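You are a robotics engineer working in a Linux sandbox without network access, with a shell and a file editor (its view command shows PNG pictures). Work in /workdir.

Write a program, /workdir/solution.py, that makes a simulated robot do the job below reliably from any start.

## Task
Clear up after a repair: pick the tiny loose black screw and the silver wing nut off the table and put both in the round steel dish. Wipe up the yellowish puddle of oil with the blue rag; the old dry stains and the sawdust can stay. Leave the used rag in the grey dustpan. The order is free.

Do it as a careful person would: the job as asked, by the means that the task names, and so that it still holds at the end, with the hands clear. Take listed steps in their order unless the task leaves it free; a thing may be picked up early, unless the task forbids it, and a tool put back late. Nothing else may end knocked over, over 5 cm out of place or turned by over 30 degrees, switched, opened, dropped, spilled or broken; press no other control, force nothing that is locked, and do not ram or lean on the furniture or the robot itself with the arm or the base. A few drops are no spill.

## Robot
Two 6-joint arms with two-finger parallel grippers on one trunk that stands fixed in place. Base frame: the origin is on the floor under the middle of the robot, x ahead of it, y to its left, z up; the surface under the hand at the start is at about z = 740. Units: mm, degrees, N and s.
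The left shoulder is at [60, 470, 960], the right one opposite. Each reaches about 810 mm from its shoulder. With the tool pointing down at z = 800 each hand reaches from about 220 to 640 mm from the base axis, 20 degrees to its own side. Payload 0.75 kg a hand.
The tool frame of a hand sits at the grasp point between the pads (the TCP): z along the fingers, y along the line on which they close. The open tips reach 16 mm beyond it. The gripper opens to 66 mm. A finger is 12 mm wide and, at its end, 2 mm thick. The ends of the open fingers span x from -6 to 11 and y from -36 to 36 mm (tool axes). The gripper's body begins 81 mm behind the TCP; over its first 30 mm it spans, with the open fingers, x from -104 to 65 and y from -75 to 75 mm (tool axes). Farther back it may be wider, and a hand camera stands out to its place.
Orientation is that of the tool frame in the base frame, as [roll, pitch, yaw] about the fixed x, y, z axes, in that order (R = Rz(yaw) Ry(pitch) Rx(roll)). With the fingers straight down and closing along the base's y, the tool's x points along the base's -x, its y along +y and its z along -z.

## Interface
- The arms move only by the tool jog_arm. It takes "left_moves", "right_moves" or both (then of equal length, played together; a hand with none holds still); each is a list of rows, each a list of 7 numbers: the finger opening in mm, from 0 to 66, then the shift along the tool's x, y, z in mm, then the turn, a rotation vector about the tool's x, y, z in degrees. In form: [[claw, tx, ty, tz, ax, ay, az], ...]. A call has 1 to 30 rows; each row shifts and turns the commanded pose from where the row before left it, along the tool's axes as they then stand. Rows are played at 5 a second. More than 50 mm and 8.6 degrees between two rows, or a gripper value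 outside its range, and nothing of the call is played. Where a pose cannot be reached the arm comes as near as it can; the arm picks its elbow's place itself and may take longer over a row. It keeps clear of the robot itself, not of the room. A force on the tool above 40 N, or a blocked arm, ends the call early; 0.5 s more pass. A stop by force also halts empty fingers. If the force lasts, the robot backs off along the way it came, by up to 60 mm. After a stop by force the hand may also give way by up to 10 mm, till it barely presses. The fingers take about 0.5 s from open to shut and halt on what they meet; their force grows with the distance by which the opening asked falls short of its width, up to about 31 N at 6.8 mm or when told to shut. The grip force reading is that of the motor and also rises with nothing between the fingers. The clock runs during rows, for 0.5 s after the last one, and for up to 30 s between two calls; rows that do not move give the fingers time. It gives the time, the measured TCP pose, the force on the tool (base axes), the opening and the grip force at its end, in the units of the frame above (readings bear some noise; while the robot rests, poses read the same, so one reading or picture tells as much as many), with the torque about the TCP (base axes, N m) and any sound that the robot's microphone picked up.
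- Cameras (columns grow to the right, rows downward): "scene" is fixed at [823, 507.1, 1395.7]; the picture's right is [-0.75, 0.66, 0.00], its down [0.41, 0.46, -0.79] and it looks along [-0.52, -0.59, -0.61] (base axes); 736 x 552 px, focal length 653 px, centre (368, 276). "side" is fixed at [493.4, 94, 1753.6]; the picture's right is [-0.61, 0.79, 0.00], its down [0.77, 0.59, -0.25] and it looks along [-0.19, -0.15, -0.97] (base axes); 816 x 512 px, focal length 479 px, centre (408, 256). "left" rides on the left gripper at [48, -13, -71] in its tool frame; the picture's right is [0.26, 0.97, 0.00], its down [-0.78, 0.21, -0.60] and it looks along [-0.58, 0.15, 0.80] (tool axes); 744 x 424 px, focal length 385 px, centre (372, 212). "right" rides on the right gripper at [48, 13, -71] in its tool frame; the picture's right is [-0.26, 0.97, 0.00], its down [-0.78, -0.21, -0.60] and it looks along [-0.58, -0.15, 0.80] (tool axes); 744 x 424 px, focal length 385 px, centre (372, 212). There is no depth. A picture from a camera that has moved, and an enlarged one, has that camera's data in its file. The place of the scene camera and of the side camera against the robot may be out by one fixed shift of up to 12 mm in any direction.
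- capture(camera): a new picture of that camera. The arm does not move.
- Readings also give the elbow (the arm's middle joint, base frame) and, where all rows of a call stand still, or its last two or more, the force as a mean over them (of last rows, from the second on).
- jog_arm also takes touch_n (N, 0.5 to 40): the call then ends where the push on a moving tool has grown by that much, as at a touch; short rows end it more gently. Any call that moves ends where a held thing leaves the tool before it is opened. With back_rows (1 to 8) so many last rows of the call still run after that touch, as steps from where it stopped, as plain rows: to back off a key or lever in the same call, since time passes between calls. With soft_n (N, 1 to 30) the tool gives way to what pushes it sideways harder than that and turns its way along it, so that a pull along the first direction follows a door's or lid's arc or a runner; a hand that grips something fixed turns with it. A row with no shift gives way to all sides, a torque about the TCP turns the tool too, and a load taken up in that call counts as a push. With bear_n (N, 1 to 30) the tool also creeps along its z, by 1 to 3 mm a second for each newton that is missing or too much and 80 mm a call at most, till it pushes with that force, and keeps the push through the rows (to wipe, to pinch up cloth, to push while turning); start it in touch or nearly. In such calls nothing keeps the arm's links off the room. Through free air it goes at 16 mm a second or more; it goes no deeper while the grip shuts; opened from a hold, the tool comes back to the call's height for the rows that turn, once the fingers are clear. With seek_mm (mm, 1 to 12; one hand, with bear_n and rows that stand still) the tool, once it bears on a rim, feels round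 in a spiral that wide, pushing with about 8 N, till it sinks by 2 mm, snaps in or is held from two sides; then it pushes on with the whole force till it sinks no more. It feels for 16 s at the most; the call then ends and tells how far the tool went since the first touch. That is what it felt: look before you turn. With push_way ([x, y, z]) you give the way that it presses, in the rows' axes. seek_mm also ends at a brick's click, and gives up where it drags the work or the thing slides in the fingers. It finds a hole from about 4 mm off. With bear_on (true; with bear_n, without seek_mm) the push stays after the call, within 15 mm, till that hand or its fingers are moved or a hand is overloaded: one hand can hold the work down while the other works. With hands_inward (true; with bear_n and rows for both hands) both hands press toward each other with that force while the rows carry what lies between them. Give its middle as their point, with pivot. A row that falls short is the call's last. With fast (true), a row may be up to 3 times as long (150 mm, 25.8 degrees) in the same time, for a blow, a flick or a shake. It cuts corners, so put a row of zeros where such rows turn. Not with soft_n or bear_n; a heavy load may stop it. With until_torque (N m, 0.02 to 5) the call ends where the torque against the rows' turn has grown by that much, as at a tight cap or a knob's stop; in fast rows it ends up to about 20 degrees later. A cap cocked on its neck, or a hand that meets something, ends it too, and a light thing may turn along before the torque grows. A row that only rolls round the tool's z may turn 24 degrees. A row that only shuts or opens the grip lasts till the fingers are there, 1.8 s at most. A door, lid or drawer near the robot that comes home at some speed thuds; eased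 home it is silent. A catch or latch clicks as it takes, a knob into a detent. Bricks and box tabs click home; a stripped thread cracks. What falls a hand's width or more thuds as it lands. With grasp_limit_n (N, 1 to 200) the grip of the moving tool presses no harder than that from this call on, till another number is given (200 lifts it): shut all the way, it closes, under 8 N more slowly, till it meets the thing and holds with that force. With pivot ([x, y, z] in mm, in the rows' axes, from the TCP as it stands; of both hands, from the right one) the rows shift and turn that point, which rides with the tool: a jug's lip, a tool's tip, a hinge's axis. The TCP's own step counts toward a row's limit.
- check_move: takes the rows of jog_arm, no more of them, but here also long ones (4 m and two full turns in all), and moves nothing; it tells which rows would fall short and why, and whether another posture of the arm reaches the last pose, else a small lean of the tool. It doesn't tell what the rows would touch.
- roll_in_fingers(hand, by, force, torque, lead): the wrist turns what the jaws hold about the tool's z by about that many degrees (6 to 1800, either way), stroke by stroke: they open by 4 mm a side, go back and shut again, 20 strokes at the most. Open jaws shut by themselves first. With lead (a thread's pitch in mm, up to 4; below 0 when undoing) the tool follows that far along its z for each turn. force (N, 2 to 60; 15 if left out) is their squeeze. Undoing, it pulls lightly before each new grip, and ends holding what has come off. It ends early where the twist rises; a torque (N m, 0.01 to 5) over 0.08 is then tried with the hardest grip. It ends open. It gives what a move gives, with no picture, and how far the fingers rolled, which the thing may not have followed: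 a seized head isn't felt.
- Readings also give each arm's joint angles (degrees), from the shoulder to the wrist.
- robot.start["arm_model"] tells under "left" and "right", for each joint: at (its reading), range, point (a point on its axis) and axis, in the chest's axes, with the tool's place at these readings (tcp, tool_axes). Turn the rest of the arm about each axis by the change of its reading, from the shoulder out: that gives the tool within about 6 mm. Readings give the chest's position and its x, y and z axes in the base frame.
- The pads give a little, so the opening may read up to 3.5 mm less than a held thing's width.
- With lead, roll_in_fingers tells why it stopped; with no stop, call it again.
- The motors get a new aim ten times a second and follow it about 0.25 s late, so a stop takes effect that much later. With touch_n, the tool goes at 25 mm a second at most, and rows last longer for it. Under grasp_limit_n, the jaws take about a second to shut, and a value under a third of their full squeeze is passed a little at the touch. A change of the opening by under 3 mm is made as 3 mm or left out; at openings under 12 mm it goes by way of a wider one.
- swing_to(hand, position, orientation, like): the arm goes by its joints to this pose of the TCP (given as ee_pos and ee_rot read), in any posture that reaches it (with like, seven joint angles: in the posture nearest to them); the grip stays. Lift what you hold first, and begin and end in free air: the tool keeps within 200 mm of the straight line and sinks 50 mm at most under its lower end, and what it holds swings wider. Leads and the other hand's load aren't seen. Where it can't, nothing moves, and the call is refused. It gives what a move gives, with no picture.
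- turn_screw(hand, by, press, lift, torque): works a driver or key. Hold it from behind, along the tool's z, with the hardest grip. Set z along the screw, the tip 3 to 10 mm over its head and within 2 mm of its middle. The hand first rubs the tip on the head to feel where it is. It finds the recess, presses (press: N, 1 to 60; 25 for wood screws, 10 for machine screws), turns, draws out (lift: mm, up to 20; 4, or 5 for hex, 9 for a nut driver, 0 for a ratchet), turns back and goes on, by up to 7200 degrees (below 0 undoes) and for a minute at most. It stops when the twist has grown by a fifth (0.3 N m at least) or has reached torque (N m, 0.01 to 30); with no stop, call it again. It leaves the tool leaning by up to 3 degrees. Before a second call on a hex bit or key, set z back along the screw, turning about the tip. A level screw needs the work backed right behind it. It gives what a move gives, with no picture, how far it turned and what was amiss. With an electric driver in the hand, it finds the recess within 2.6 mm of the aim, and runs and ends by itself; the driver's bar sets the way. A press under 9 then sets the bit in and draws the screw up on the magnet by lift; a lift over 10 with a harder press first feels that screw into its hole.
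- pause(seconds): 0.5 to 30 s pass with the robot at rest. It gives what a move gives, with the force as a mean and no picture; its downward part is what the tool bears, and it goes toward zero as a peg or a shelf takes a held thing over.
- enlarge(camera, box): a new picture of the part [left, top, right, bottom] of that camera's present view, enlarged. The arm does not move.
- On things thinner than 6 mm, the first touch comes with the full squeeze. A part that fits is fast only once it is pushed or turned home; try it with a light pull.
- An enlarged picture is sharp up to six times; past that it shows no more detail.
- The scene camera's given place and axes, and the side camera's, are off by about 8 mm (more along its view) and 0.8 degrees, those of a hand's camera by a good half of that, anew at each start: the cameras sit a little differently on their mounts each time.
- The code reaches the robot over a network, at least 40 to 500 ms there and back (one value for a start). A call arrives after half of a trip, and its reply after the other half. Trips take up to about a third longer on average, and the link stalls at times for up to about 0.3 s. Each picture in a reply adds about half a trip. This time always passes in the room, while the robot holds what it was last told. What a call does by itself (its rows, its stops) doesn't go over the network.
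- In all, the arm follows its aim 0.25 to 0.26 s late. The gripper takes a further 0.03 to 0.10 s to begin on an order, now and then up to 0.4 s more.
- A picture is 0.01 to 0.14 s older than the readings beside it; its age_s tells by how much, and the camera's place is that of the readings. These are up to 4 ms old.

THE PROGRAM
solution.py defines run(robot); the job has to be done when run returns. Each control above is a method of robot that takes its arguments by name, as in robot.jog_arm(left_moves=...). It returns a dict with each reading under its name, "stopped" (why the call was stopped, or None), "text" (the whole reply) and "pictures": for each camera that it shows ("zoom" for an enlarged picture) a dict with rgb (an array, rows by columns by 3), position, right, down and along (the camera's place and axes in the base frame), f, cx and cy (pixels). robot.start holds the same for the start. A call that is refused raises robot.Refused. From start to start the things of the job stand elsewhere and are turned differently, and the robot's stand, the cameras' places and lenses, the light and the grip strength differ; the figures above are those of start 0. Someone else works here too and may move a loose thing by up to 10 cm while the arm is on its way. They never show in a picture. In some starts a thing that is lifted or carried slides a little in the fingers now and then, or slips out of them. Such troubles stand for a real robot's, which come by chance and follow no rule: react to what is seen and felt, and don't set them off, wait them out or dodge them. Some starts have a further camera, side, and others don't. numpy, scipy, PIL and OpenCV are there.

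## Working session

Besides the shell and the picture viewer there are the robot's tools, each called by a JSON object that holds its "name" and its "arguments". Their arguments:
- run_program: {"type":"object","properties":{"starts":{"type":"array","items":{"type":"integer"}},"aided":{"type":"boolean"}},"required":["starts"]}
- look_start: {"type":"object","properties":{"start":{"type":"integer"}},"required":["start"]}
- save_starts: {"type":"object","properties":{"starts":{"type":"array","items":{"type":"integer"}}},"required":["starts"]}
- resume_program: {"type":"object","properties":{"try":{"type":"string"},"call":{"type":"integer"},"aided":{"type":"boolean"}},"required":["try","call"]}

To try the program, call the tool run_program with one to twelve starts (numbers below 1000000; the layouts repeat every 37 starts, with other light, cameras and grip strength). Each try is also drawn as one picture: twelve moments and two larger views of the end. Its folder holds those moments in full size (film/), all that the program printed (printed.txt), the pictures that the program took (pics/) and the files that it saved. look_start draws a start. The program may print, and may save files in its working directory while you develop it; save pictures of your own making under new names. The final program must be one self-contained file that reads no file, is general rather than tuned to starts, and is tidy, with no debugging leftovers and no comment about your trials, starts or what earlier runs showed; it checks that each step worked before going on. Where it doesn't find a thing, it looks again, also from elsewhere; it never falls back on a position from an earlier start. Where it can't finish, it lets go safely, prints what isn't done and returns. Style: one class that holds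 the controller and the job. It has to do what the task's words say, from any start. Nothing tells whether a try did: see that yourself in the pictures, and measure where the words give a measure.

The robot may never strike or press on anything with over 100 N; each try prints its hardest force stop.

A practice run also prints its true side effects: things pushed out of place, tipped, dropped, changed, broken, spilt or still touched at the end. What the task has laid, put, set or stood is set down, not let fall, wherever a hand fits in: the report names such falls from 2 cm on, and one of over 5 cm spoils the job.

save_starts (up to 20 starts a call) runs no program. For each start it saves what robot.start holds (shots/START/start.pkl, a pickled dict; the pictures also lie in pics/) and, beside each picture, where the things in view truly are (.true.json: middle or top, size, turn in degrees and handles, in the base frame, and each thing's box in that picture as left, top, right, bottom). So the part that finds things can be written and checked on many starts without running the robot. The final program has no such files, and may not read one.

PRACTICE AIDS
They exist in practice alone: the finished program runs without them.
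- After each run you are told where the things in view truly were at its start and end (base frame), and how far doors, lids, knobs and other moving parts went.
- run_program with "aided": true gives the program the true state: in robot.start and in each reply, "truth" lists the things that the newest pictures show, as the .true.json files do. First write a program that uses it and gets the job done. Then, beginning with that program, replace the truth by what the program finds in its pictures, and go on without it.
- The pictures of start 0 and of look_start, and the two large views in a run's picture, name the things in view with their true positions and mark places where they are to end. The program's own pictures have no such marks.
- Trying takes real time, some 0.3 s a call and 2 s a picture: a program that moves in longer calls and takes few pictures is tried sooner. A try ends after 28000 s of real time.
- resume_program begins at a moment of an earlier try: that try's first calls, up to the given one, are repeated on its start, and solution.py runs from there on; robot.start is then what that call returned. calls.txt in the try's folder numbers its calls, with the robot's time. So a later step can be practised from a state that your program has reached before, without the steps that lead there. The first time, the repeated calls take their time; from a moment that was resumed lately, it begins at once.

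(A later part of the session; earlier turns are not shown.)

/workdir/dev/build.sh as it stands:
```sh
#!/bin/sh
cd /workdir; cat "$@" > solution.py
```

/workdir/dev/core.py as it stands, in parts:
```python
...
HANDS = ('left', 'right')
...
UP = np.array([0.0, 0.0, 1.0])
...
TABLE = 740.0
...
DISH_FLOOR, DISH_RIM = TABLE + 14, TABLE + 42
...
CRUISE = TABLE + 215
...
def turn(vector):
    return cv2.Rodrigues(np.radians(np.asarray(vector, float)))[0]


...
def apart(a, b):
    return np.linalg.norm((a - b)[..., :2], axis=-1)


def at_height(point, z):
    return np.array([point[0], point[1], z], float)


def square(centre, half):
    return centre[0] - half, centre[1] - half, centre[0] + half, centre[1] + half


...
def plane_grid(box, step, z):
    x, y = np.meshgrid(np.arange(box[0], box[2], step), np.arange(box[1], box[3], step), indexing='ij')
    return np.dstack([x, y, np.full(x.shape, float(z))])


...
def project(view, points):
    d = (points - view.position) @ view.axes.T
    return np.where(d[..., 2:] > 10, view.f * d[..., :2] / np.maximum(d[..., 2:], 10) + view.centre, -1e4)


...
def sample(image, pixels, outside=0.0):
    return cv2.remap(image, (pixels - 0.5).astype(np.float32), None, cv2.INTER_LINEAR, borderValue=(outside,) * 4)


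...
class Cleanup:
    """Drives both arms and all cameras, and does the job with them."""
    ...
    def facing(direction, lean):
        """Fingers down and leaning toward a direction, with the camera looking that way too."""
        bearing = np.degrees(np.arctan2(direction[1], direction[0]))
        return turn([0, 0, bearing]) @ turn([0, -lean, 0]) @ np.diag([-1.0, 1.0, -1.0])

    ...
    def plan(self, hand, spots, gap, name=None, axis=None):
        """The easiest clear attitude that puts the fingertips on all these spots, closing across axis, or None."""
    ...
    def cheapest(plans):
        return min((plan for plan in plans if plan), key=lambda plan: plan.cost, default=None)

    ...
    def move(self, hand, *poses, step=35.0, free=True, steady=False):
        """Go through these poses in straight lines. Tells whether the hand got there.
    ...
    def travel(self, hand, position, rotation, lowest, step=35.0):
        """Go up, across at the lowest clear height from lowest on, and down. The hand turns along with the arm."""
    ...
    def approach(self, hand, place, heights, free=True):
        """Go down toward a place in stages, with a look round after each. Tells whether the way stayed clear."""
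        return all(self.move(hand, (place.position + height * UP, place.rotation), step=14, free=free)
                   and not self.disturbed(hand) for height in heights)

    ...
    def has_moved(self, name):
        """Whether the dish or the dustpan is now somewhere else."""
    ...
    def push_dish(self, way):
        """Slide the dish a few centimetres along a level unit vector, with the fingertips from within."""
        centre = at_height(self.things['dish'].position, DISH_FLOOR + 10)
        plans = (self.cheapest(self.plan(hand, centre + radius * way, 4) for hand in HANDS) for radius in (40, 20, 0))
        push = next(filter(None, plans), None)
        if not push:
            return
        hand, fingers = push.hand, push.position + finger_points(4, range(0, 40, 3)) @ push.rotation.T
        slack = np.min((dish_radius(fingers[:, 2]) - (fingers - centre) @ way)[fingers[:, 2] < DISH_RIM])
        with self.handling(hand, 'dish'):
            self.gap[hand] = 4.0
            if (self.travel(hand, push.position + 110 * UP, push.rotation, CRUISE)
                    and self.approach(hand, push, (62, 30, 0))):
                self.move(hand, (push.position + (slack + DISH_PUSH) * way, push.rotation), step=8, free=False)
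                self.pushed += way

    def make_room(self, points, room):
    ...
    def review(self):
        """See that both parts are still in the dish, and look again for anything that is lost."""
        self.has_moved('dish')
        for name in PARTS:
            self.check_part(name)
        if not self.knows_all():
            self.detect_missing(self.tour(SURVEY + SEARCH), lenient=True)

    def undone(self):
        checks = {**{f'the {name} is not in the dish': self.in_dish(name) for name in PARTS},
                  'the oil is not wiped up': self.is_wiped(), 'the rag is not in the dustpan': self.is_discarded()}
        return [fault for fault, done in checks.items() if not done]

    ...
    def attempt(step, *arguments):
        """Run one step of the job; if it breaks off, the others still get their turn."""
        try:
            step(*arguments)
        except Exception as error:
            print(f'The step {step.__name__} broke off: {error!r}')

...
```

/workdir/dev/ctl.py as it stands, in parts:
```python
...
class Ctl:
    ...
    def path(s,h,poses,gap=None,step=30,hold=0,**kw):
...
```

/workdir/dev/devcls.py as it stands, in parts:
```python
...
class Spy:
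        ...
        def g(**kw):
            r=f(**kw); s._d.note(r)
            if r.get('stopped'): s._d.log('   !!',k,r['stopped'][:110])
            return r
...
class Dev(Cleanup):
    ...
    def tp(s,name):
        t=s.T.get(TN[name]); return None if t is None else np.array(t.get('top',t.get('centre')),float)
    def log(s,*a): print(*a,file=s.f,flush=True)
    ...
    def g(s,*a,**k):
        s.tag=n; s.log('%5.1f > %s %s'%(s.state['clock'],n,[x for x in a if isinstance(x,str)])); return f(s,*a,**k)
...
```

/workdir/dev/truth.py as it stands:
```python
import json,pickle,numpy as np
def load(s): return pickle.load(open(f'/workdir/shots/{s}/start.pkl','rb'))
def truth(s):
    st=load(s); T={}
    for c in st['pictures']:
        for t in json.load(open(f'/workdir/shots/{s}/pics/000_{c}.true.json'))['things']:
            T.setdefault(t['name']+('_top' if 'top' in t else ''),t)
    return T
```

View /workdir/runs/038_start770902/film.png

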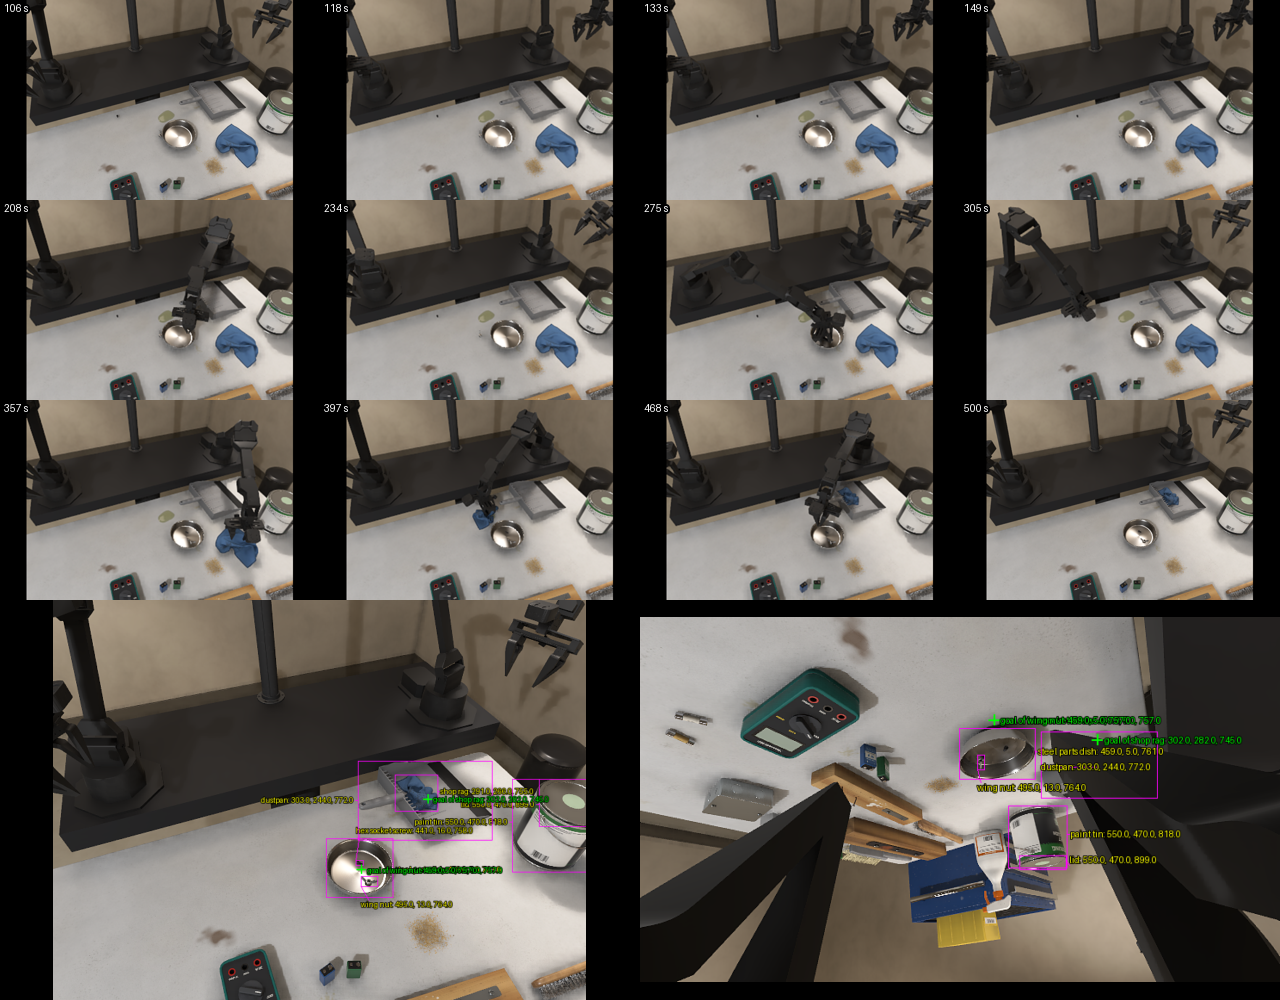

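```bash
cd /workdir; export OMP_NUM_THREADS=1 OPENBLAS_NUM_THREADS=1; python - <<'EOF'
s=open('dev/core.py').read()
def rep(a,b):
    global s
    assert s.count(a)==1,(a,s.count(a)); s=s.replace(a,b)
rep('''            if (self.travel(hand, push.position + 110 * UP, push.rotation, CRUISE)
                    and self.approach(hand, push, (62, 30, 0))):
                self.move(hand, (push.position + (slack + DISH_PUSH) * way, push.rotation), step=8, free=False)
                self.pushed += way
''','''            if not (self.travel(hand, push.position + 110 * UP, push.rotation, CRUISE)
                    and self.approach(hand, push, (62, 30, 0))):
                return
            self.move(hand, (push.position + (slack + DISH_PUSH) * way, push.rotation), step=8, free=False)
        if self.has_moved('dish'):
            self.pushed += way
''')
open('dev/core.py','w').write(s)
EOF
cat > dev/exp_trap.py <<'EOF'

def shove(c,points,goal):
    global DISH_PUSH
    for _ in range(5):
        d=c.things['dish'].position; gap=apart(points,d).min()-goal
        if gap<9: break
        DISH_PUSH=min(gap,60); c.push_dish(-c.facing(points.mean(0)-d,0)[:,0])
    DISH_PUSH=38.0; c.pushed[:]=0
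    c.log('STAGED',c.things['dish'].position.round(0),c.tp('dish'),apart(points,c.things['dish'].position).min().round(0))
def job(c):
    c.attempt(c.survey)
    c.attempt(c.stow_part,'wing nut'); c.attempt(c.restore_dish)
    shove(c,c.things['screw'].position[None],72)
    c.attempt(c.stow_part,'screw'); c.attempt(c.restore_dish)
    c.log('RESTORED',c.tp('dish'),c.pushed)
    shove(c,c.puddle,40); c.review()
    c.attempt(c.use_rag); c.attempt(c.restore_dish); c.attempt(c.review)
    c.log('RESTORED',c.tp('dish'),c.pushed,c.undone())
EOF
python - <<'EOF'
import sys; sys.path.insert(0,'/workdir/dev')
from core import *
import truth
for L in range(37):
    T=truth.truth(L); g=lambda n:at_height(T[n].get('top',T[n].get('centre')),TABLE)
    if 'hex socket screw' in T:
        d=apart(g('hex socket screw'),g('steel parts dish'))
        if d<200: print(L,round(d),g('hex socket screw')[:2],g('steel parts dish')[:2])
EOF
grep -h -m1 'oil v0' runs/02[1-4]*/log.txt | head -20; dev/build.sh dev/core.py dev/devcls.py dev/exp_trap.py
```

```text
6 143 [ 444. -165.] [ 582. -126.]
19 197 [ 423. -202.] [470. -11.]
31 200 [ 457. -223.] [583. -68.]
35 168 [ 437. -126.] [581. -39.]
   oil v0.. (940, array([324.,  -3., 740.]))
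   oil v0.. (950, array([323.,  -1., 740.]))
   oil v0.. (940, array([325.,  -2., 740.]))
   oil v0.. (963, array([326., -53., 740.]))
   oil v0.. (920, array([321.,  -2., 740.]))
   oil v0.. (930, array([325., -52., 740.]))
   oil v0.. (944, array([322.,  -2., 740.]))
   oil v0.. (956, array([320.,  -0., 740.]))
   oil v0.. (950, array([324.,  -1., 740.]))
   oil v0.. (942, array([322.,  -3., 740.]))
   oil v0.. (964, array([374., -52., 740.]))
   oil v0.. (914, array([371.,  48., 740.]))
   oil v0.. (937, array([369., -53., 740.]))
   oil v0.. (955, array([325.,  -1., 740.]))
   oil v0.. (945, array([325.,  -2., 740.]))
   oil v0.. (936, array([322.,  -2., 740.]))
   oil v0.. (966, array([374., -52., 740.]))
   oil v0.. (914, array([371.,  48., 740.]))
   oil v0.. (946, array([369., -55., 740.]))
   oil v0.. (953, array([324.,  -2., 740.]))
```

{"name": "run_program", "arguments": {"starts": [37019,37072], "aided": true}}

```text
start 37019: the program ran to its end; ended at 1051 s after 735 calls; force stops 0; side effects: parts dish was pushed out of place; picture: runs/039_start37019/film.png
truly, at the start (base frame, mm): hex socket screw middle [423.0, -202.0, 748.0], turned -156.0 degrees; steel parts dish middle [470.0, -11.0, 761.0], turned -3.0 degrees; wing nut middle [280.0, -159.0, 750.0], turned -40.0 degrees; shop rag middle [597.0, 187.0, 751.0], its own corners [[625.0, 214.0, 741.0], [697.0, 154.0, 741.0], [606.0, 79.0, 765.0], [479.0, 230.0, 741.0]], 54% lying open; dustpan top [330.0, 290.0, 745.0], turned 90.0 degrees; nine-volt battery middle [650.0, -200.0, 764.0], turned -76.0 degrees; nine-volt battery middle [660.0, -150.0, 764.0], turned -111.0 degrees; multimeter dial middle [636.0, -340.0, 779.0], turned to -60.0 degrees (shut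 -60.0, open 60.0); dustpan middle [330.0, 252.0, 772.0], turned 90.0 degrees; multimeter middle [650.0, -340.0, 757.0], turned -90.0 degrees; old nail middle [759.0, -166.0, 774.0], turned -95.0 degrees; old nail middle [783.0, -113.0, 774.0], turned -95.0 degrees; pine batten middle [780.0, -50.0, 755.0], turned -95.0 degrees
truly, at the end (base frame, mm): hex socket screw middle [379.0, -67.0, 758.0], turned 116.0 degrees; steel parts dish middle [380.0, -87.0, 761.0], turned -15.0 degrees; wing nut middle [416.0, -119.0, 764.0], turned 145.0 degrees; shop rag middle [322.0, 296.0, 757.0], its own corners [[345.0, 335.0, 755.0], [378.0, 238.0, 746.0], [314.0, 326.0, 745.0], [276.0, 322.0, 745.0]], 23% lying open; dustpan top [330.0, 290.0, 745.0], turned 90.0 degrees; lid middle [550.0, 420.0, 899.0], turned -90.0 degrees; paint tin middle [550.0, 420.0, 818.0], turned -90.0 degrees; dustpan middle [330.0, 252.0, 772.0], turned 90.0 degrees
truly, parts that move: multimeter dial turns from -60 (shut) to 60 (open) degrees: -60 at the start, -60 to -60 on the way, -60 at the end; degreaser bottle trigger turns from 0 (shut) to 20 (open) degrees: -0 at the start, -0 to -0 on the way, -0 at the end

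start 37072: the program ran to its end; ended at 612 s after 578 calls; force stops 0; side effects: parts dish was pushed out of place; picture: runs/039_start37072/film.png
truly, at the start (base frame, mm): hex socket screw middle [437.0, -126.0, 748.0], turned 103.0 degrees; steel parts dish middle [581.0, -39.0, 761.0], turned -173.0 degrees; wing nut middle [462.0, -60.0, 750.0], turned -160.0 degrees; shop rag middle [647.0, 237.0, 751.0], its own corners [[675.0, 264.0, 741.0], [747.0, 204.0, 741.0], [656.0, 128.0, 765.0], [530.0, 280.0, 741.0]], 54% lying open; dustpan top [370.0, 414.0, 745.0], turned -91.0 degrees; dustpan middle [371.0, 452.0, 772.0], turned -91.0 degrees; lid middle [600.0, 470.0, 899.0], turned -90.0 degrees; nine-volt battery middle [700.0, -150.0, 764.0], turned -76.0 degrees; nine-volt battery middle [710.0, -100.0, 764.0], turned -111.0 degrees; paint tin middle [600.0, 470.0, 818.0], turned -90.0 degrees; multimeter dial middle [686.0, -290.0, 779.0], turned to -60.0 degrees (shut -60.0, open 60.0)
truly, at the end (base frame, mm): hex socket screw middle [391.0, -42.0, 758.0], turned 97.0 degrees; steel parts dish middle [431.0, -33.0, 761.0], turned -173.0 degrees; wing nut middle [467.0, -53.0, 764.0], turned 148.0 degrees; shop rag middle [343.0, 400.0, 756.0], its own corners [[344.0, 453.0, 747.0], [381.0, 410.0, 746.0], [345.0, 414.0, 745.0], [291.0, 463.0, 744.0]], 21% lying open; dustpan top [370.0, 414.0, 745.0], turned -91.0 degrees; dustpan middle [371.0, 452.0, 772.0], turned -91.0 degrees; lid middle [600.0, 470.0, 899.0], turned -90.0 degrees; paint tin middle [600.0, 470.0, 818.0], turned -90.0 degrees
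truly, parts that move: multimeter dial turns from -60 (shut) to 60 (open) degrees: -60 at the start, -60 to -60 on the way, -60 at the end; degreaser bottle trigger turns from 0 (shut) to 20 (open) degrees: -0 at the start, -0 to -0 on the way, -0 at the end
```

```bash
cd /workdir; export OMP_NUM_THREADS=1 OPENBLAS_NUM_THREADS=1; for s in 37019 37072; do echo == $s; grep -E 'MOVED|!!|FAILED|oil|STAGED|RESTORED|> (push_dish|pick_part|pick_rag|wipe|tour|put_in)|grip 0|Trace|cpu' runs/039_start$s/log.txt | cut -c1-150; done; python dev/oil3.py view/c.png runs/039_start37019 runs/039_start37072
```

```text
== 37019
 11.6 > tour []
   oil v0.. (940, array([320., -49., 740.]))
104.8 > pick_part ['wing nut']
136.0 right grip 0 -> 11.7/27.2 [ 276.3 -160.1  758.7]
137.7 > put_in_dish ['right', 'wing nut']
185.5 > push_dish []
   MOVED dish [457. -62. 740.] 0.6 [458. -63. 761.]
241.3 > push_dish []
   MOVED dish [ 447. -111.  740.] 0.61 [ 447. -114.  761.]
276.6 > push_dish []
312.0 > push_dish []
   MOVED dish [ 443. -127.  740.] 0.59 [ 443. -130.  761.]
STAGED [ 443. -127.  740.] [ 443. -130.  761.] 75.0
345.9 > push_dish []
   MOVED dish [ 454. -106.  740.] 0.56 [ 453. -110.  761.]
407.6 > pick_part ['screw']
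   !! straddle screw off(seen) [ 0.1 -0.5 -0. ]  off(read) [ 0.1 -0.5 -0. ]
456.3 > pick_part ['screw']
490.4 right grip 0 -> 7.4/26.9 [ 423.  -200.8  758.2]
492.0 > put_in_dish ['right', 'screw']
523.0 > push_dish []
   MOVED dish [ 449. -136.  740.] 0.59 [ 447. -140.  761.]
RESTORED [ 447. -140.  761.] [0. 0. 0.]
557.2 > push_dish []
   MOVED dish [401. -99. 740.] 0.6 [ 400. -101.  761.]
593.1 > push_dish []
   MOVED dish [386. -94. 740.] 0.58 [386. -94. 761.]
STAGED [386. -94. 740.] [386. -94. 761.] 41.0
682.2 > push_dish []
   MOVED dish [ 415. -104.  740.] 0.59 [ 414. -107.  761.]
773.1 > pick_rag []
813.8 left grip 0 -> 1.6/27.2 [579.8 185.4 757.8]
816.3 > wipe ['left']
   oil v345.. (0, '')
904.0 > put_in_dustpan ['left']
   oil v368.. (0, '')
960.5 > push_dish []
   MOVED dish [381. -87. 740.] 0.59 [380. -87. 761.]
RESTORED [380. -87. 761.] [0. 0. 0.] []
cpu 120 mem 579
== 37072
  9.7 > tour []
   oil v0.. (935, array([371.,  -3., 740.]))
 86.0 > pick_part ['wing nut']
106.9 right grip 0 -> 11.6/33.3 [463.4 -63.3 759. ]
108.2 > put_in_dish ['right', 'wing nut']
132.5 > push_dish []
   MOVED dish [536. -70. 740.] 0.61 [534. -68. 761.]
158.0 > push_dish []
   MOVED dish [504. -88. 740.] 0.61 [502. -86. 761.]
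STAGED [504. -88. 740.] [502. -86. 761.] 78.0
184.0 > push_dish []
223.8 > pick_part ['screw']
246.0 right grip 0 -> 7.2/33.1 [ 434.7 -132.7  762. ]
247.2 > put_in_dish ['right', 'screw']
RESTORED [508. -81. 761.] [0. 0. 0.]
270.1 > push_dish []
   MOVED dish [460. -52. 740.] 0.64 [458. -52. 761.]
295.7 > push_dish []
   MOVED dish [437. -43. 740.] 0.65 [435. -42. 761.]
STAGED [437. -43. 740.] [435. -42. 761.] 41.0
339.7 > push_dish []
   MOVED dish [464. -56. 740.] 0.62 [462. -55. 761.]
379.8 > pick_rag []
411.9 left grip 0 -> 0.0/25.7 [634.5 234.4 760.8]
   oil v235.. (1109, array([370.,  -1., 740.]))
436.7 > pick_rag []
471.5 left grip 0 -> 2.9/4.5 [635.5 234.5 759.1]
473.8 > wipe ['left']
   oil v261.. (0, '')
528.5 > put_in_dustpan ['left']
   oil v284.. (0, '')
567.2 > push_dish []
   MOVED dish [433. -33. 740.] 0.63 [431. -33. 761.]
RESTORED [431. -33. 761.] [0. 0. 0.] []
cpu 115 mem 545
```

View /workdir/runs/039_start37019/film.png

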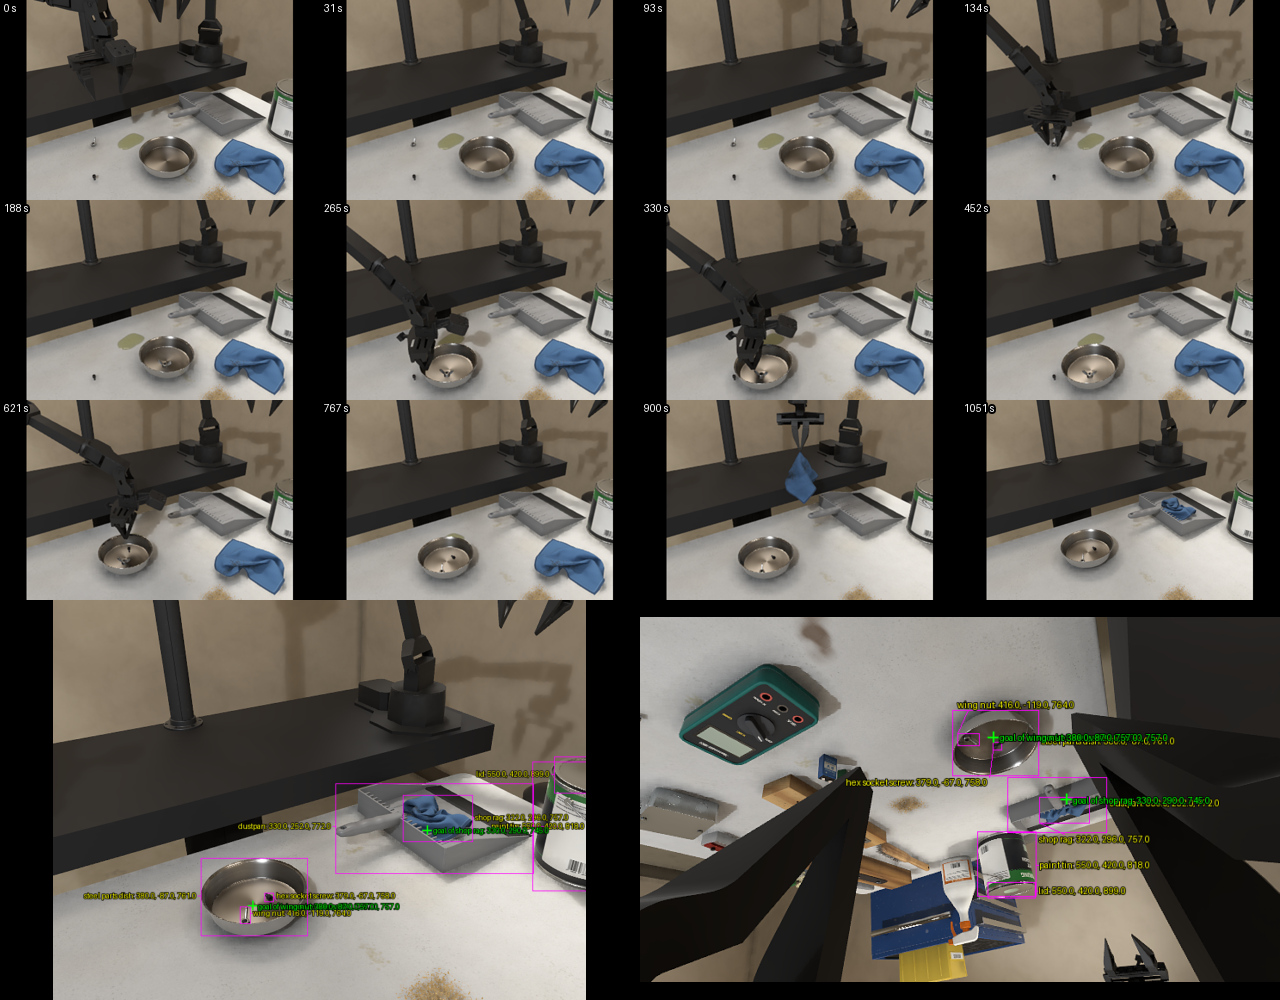

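```bash
cd /workdir; grep -A12 '345.9 > push_dish' runs/039_start37019/log.txt | cut -c1-170; grep -A8 '682.2 > push_dish' runs/039_start37019/log.txt | cut -c1-170;  grep -A8 '523.0 > push_dish' runs/039_start37019/log.txt | cut -c1-170; echo; grep -A30 '184.0 > push_dish' runs/039_start37072/log.txt | cut -c1-170; grep -A8 '339.7 > push_dish' runs/039_start37072/log.txt | cut -c1-170
```

```text
345.9 > push_dish []
360.4 right -> [451. -91. 810.] err [ 1.   0.8 -0.5] lean 0 F [1.6, 2.4, 5.3] gap 4.3 
364.4 right -> [451. -91. 780.] err [ 0.1 -0.  -0.1] lean 0 F [3.0, 2.9, 4.5] gap 4.3 
369.3 right -> [466. -34. 780.] err [ -5.2 -12.    6.3] lean 0 F [-21.1, -25.1, 3.6] gap 3.9 
369.3 > set_down ['right', 'dish']
369.3 > park ['right']
371.3 right -> [461. -46. 831.] err [-8.9 -6.  -4.2] lean 1 F [5.5, 5.2, -6.8] gap 4.3 
   MOVED dish [ 454. -106.  740.] 0.56 [ 453. -110.  761.]
381.5 > review []
381.5 > find ['wing nut']
   ex wing nut v128 n4 [489. -23. 740.] -> 0.21 r1 yaw 336 d [ -2. -23.] err [15. 77.]
   fit wing nut v132.. n4 -> [ 473. -121.  754.] yaw 54 rest 0 score 0.49 next [0.25, 0.17, 0.16] | err [1. 2.]
   ex wing nut v136 n4 [ 473. -121.  754.] -> 0.53 r0 yaw 54 d [0. 1.] err [1. 3.]
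682.2 > push_dish []
703.0 right -> [384. -92. 810.] err [-1.3 -0.6 -0.7] lean 0 F [2.3, 2.1, 5.0] gap 4.3 
713.7 right -> [384. -92. 780.] err [-0.3 -0.2 -0.1] lean 0 F [-12.4, -12.1, 5.5] gap 4.3 
726.3 right -> [ 467. -148.  780.] err [-3.5  5.2  0.9] lean 0 F [-17.8, -9.8, 3.6] gap 3.1 
726.3 > set_down ['right', 'dish']
726.3 > park ['right']
728.1 right -> [ 463. -143.  826.] err [-1.  -1.7 -2. ] lean 0 F [-1.4, -0.3, -8.2] gap 3.1 
   MOVED dish [ 415. -104.  740.] 0.59 [ 414. -107.  761.]
740.5 > review []
523.0 > push_dish []
537.0 right -> [ 442. -147.  810.] err [-1.1  0.  -1.3] lean 0 F [2.3, 1.7, 5.1] gap 3.1 
540.7 right -> [ 442. -147.  780.] err [-0.  -0.1  0.4] lean 0 F [2.9, 3.0, 5.3] gap 3.1 
545.5 right -> [ 429. -199.  780.] err [2.8 3.6 7.3] lean 1 F [14.3, 12.4, -5.0] gap 3.1 
545.5 > set_down ['right', 'dish']
545.5 > park ['right']
   MOVED dish [ 449. -136.  740.] 0.59 [ 447. -140.  761.]
RESTORED [ 447. -140.  761.] [0. 0. 0.]
557.2 > push_dish []

184.0 > push_dish []
193.8 right -> [534. -71. 811.] err [ 1.6 -2.2 -2. ] lean 18 F [4.3, 1.6, 5.3] gap 4.6 
195.9 right -> [534. -71. 781.] err [-1.2 -0.  -0.2] lean 18 F [-2.2, -3.0, 5.9] gap 4.6 
199.1 right -> [585. -40. 781.] err [-27.7 -19.3  -1.5] lean 18 F [3.4, 5.2, 4.2] gap 4.6 
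199.1 > set_down ['right', 'dish']
199.1 > park ['right']
200.6 right -> [557. -59. 824.] err [-2.4 -4.3 -3. ] lean 17 F [-0.2, 0.0, -8.2] gap 4.6 
209.5 > review []
209.5 > find ['wing nut']
   ex wing nut v87 n4 [607. -52. 740.] -> 0.16 r1 yaw 270 d [-11. -26.] err [68. 19.]
   fit wing nut v91.. n4 -> [530. -98. 754.] yaw 45 rest 0 score 0.49 next [0.25, 0.24, 0.26] | err [ 2. -1.]
   ex wing nut v95 n4 [530. -98. 754.] -> 0.50 r0 yaw 42 d [ 0. -0.] err [ 2. -1.]
220.1 > find ['screw']
   ex screw v99 n4 [ 438. -128.  740.] -> 0.47 r0 yaw 0 d [0. 0.] err [ 1. -2.]
223.8 > pick_part ['screw']
231.6 right -> [ 431. -132.  819.] err [ 0.2  1.3 -0.1] lean 30 F [1.4, 2.8, 5.7] gap 29.9 
234.6 right -> [ 431. -132.  789.] err [-0.1  0.4 -0.3] lean 30 F [1.2, 2.6, 5.5] gap 29.9 
   ex screw v109 n1 [ 438. -128.  740.] -> 0.41 r0 yaw 0 d [3. 1.] err [ 4. -2.]
237.3 right -> [ 434. -131.  768.] err [1.2 3.2 2.1] lean 31 F [-6.1, -4.9, 7.3] gap 29.9 
239.0 right -> [ 433. -134.  768.] err [2.7 4.4 1.9] lean 31 F [-1.8, -1.8, 4.0] gap 29.9 
239.9 right -> [ 431. -135.  768.] err [4.3 5.5 1.7] lean 31 F [2.1, 4.0, 2.1] gap 29.9 
240.8 right -> [ 430. -136.  768.] err [ 3.7  3.9 -1. ] lean 31 F [3.2, 5.3, 0.6] gap 29.9 
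243.5 right touch [ 430. -136.  757.]: 7.9/4N 4.8/6N 4.7/10N xy [4.  3.6] F [-3.8, -2.5, 9.9] 
   ex screw v113 n1 [ 441. -128.  740.] -> 0.34 r0 yaw 0 d [2. 1.] err [ 5. -0.]
    straddle screw off(seen) [-1.7  1.6  0.9]  off(read) [ 0.1  1.6 -0.1]
246.0 right grip 0 -> 7.2/33.1 [ 434.7 -132.7  762. ]
247.2 right -> [ 435. -133.  784.] err [ 1.2  0.5 -1. ] lean 30 F [0.2, -1.9, -8.2] gap 7.2 
247.2 > put_in_dish ['right', 'screw']
247.2 > set_down ['right', 'screw']
248.6 right -> [ 436. -132.  812.] err [0.  1.1 0.5] lean 30 F [-1.5, -0.5, -9.3] gap 7.2 
251.1 right -> [469. -87. 812.] err [-1.3  0.9 -0. ] lean 0 F [-18.5, -16.4, 0.8] gap 7.2 
339.7 > push_dish []
350.4 right -> [433. -41. 811.] err [ 0.3 -0.6 -0.6] lean 9 F [2.6, 3.3, 5.6] gap 4.9 
352.6 right -> [433. -41. 781.] err [-0.4 -0.8 -0.9] lean 9 F [-7.3, -10.2, 3.2] gap 4.9 
356.8 right -> [518. -93. 781.] err [-4.1  5.2  0.7] lean 8 F [-14.8, -9.0, 3.6] gap 4.9 
356.8 > set_down ['right', 'dish']
356.8 > park ['right']
358.2 right -> [514. -88. 826.] err [-0.8  0.3  2.8] lean 8 F [4.5, 3.4, -7.8] gap 4.9 
   MOVED dish [464. -56. 740.] 0.62 [462. -55. 761.]
367.2 > review []
```

View /workdir/view/c.png

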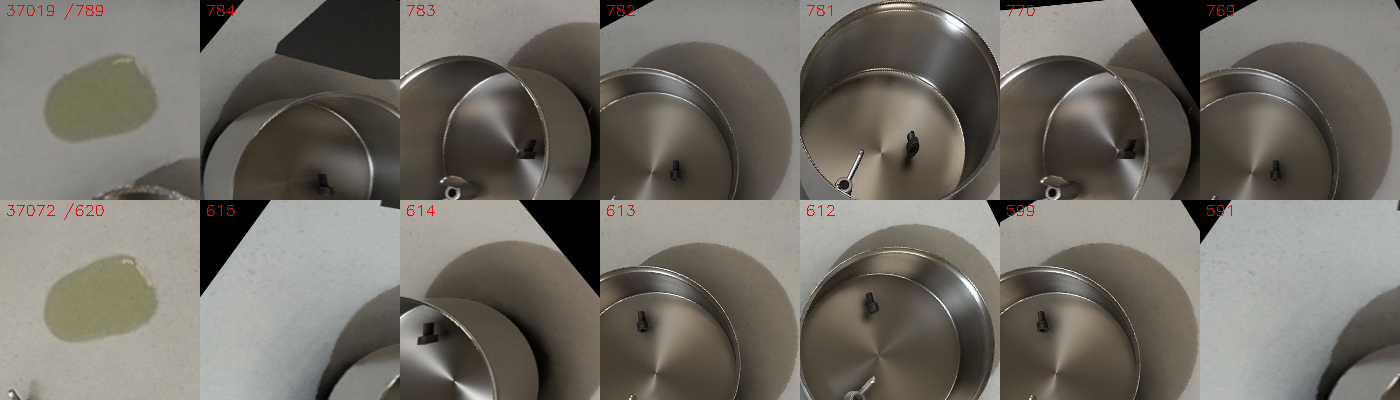

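```bash
cd /workdir; export OMP_NUM_THREADS=1 OPENBLAS_NUM_THREADS=1; python - <<'EOF'
s=open('dev/core.py').read()
def rep(a,b):
    global s
    assert s.count(a)==1,(a,s.count(a)); s=s.replace(a,b)
rep('''        plans = (self.cheapest(self.plan(hand, centre + radius * way, 4) for hand in HANDS) for radius in (40, 20, 0))
        push = next(filter(None, plans), None)
''','''        beyond = at_height(centre + (60 + DISH_PUSH) * way, DISH_RIM + 16)
        push = next(filter(None, (self.cheapest(self.plan(hand, [centre + radius * way, beyond], 4) for hand in HANDS)
                                  for radius in (40, 20, 0))), None)
''')
open('dev/core.py','w').write(s)
EOF
awk 'length>120' dev/core.py
cat > dev/near2.py <<'EOF'
import sys,pickle; sys.path.insert(0,'/workdir/dev')
from core import *
import truth
N=SimpleNamespace
def lean(p): return '   --    ' if not p else '%s%2.0f/%4.1f '%(p.hand[0],np.degrees(np.arccos(min(1,-p.rotation[2,2]))),p.cost)
c=Cleanup(N(start=truth.load(770902)))
for d in ([437.,-2],[504,-88],[540,-20],[400,-100],[560,-130]):
    c.things={'dish':N(position=at_height(d,TABLE))}; centre=at_height(d,DISH_FLOOR+10); o=str(d)
    for a in range(0,360,45):
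        way=turn([0,0,a])[:,0]; beyond=at_height(centre+98*way,DISH_RIM+16)
        o+=lean(next(filter(None,(c.cheapest(c.plan(h,[centre+r*way,beyond],4) for h in HANDS) for r in (40,20,0))),None))
    print(o)
rows=[]
for s,v0 in ((37019,368),(37072,284)):
    D=pickle.load(open(f'/workdir/runs/039_start{s}/shots.pkl','rb')); P=D['puddle']; grid=plane_grid(square(P.mean(0),80),0.5,TABLE); row=[]
    for v in D['shots'][v0:v0+4]:
        im=sample(cv2.imdecode(v.rgb,1).astype(np.float32),project(v,grid)).astype(np.uint8).copy()
        cv2.polylines(im,[cv2.convexHull(((P-grid[0,0])[:,1::-1]*2).astype(np.int32))],True,(255,0,0),1); row.append(im)
    rows.append(np.hstack(row))
cv2.imwrite('/workdir/view/c.png',np.vstack(rows)[...,::-1])
EOF
python dev/near2.py
```

```text
[437.0, -2]r30/ 2.6 l12/ 1.1 l 0/ 0.9 l 0/ 0.4 r 6/ 0.8 r 0/ 0.3 r 0/ 0.8 r12/ 1.1 
[504, -88]r30/ 2.5 r36/ 3.1 r27/ 2.3 r 9/ 0.8 r 0/ 0.4 r 0/ 0.2 r 0/ 0.4 r12/ 1.1 
[540, -20]r48/ 7.6 l33/ 4.1 l21/ 4.4 r30/ 3.1 r15/ 2.8 r 9/ 2.0 r15/ 2.7 r30/ 3.2 
[400, -100]r 3/ 0.5 r12/ 1.0 r 6/ 0.5 r 0/ 0.0 r 0/ 0.3 r 0/ 0.2 r 0/ 0.3 r 0/ 0.0 
[560, -130]r36/ 3.2 r36/ 3.7 r30/ 2.6 r 9/ 1.1 r 3/ 0.8 r 0/ 0.5 r 6/ 1.0 r21/ 2.0 
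```

View /workdir/view/c.png

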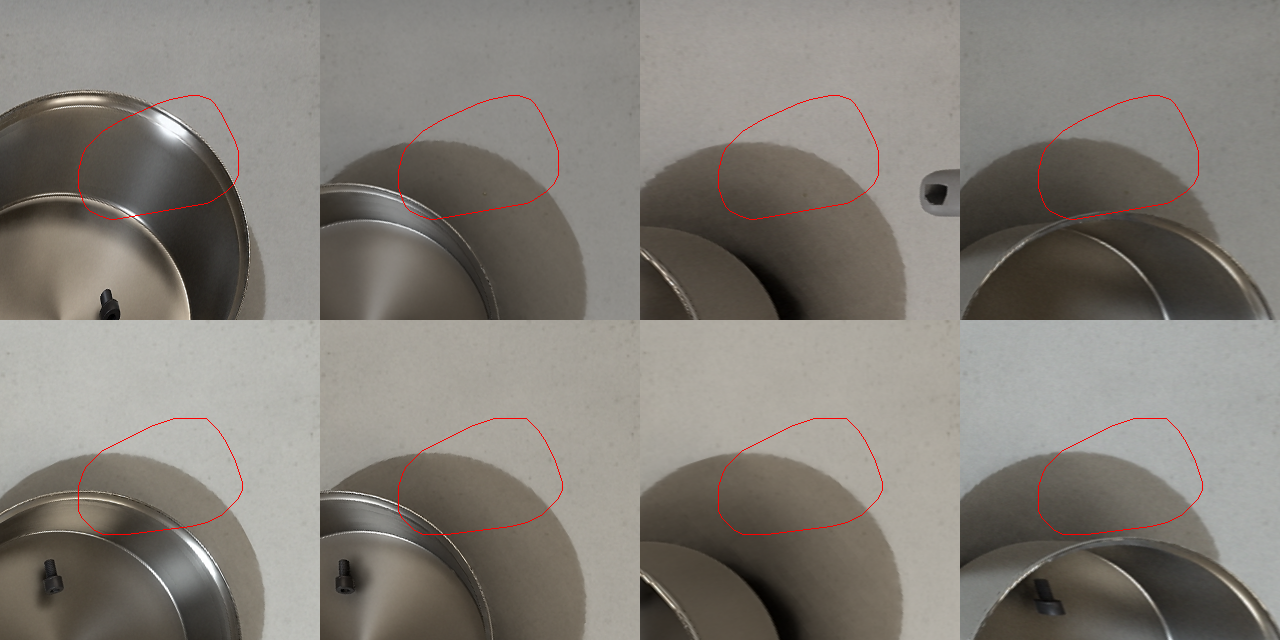

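```bash
cd /workdir; cp dev/core.py dev/core_v7.py; dev/build.sh dev/core.py; cmp dev/core.py solution.py && python -c "import solution" && python -m pyflakes solution.py 2>&1 | head -5; sed -n '/    # The dish/,/    # The screw and/p' solution.py; ls runs | grep -E '119395|56482|714693|244658|795753|438018'
```

```text
python3.13: No module named pyflakes
    # The dish

    def push_dish(self, way):
        """Slide the dish a few centimetres along a level unit vector, with the fingertips from within."""
        centre = at_height(self.things['dish'].position, DISH_FLOOR + 10)
        beyond = at_height(centre + (60 + DISH_PUSH) * way, DISH_RIM + 16)
        push = next(filter(None, (self.cheapest(self.plan(hand, [centre + radius * way, beyond], 4) for hand in HANDS)
                                  for radius in (40, 20, 0))), None)
        if not push:
            return
        hand, fingers = push.hand, push.position + finger_points(4, range(0, 40, 3)) @ push.rotation.T
        slack = np.min((dish_radius(fingers[:, 2]) - (fingers - centre) @ way)[fingers[:, 2] < DISH_RIM])
        with self.handling(hand, 'dish'):
            self.gap[hand] = 4.0
            if not (self.travel(hand, push.position + 110 * UP, push.rotation, CRUISE)
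                    and self.approach(hand, push, (62, 30, 0))):
                return
            self.move(hand, (push.position + (slack + DISH_PUSH) * way, push.rotation), step=8, free=False)
        if self.has_moved('dish'):
            self.pushed += way

    def make_room(self, points, room):
        """Push the dish aside if any of these points is less than room from its middle."""
        dish = self.things.get('dish')
        if dish and not self.pushed.any() and apart(points, dish.position).min() < room:
            self.push_dish(self.facing(points.mean(0) - dish.position, 0)[:, 0])
            self.review()

    def restore_dish(self):
        """Push the dish back to where it stood."""
        if 'dish' in self.things and self.pushed.any():
            self.push_dish(-self.pushed)

    # The screw and the wing nut
```

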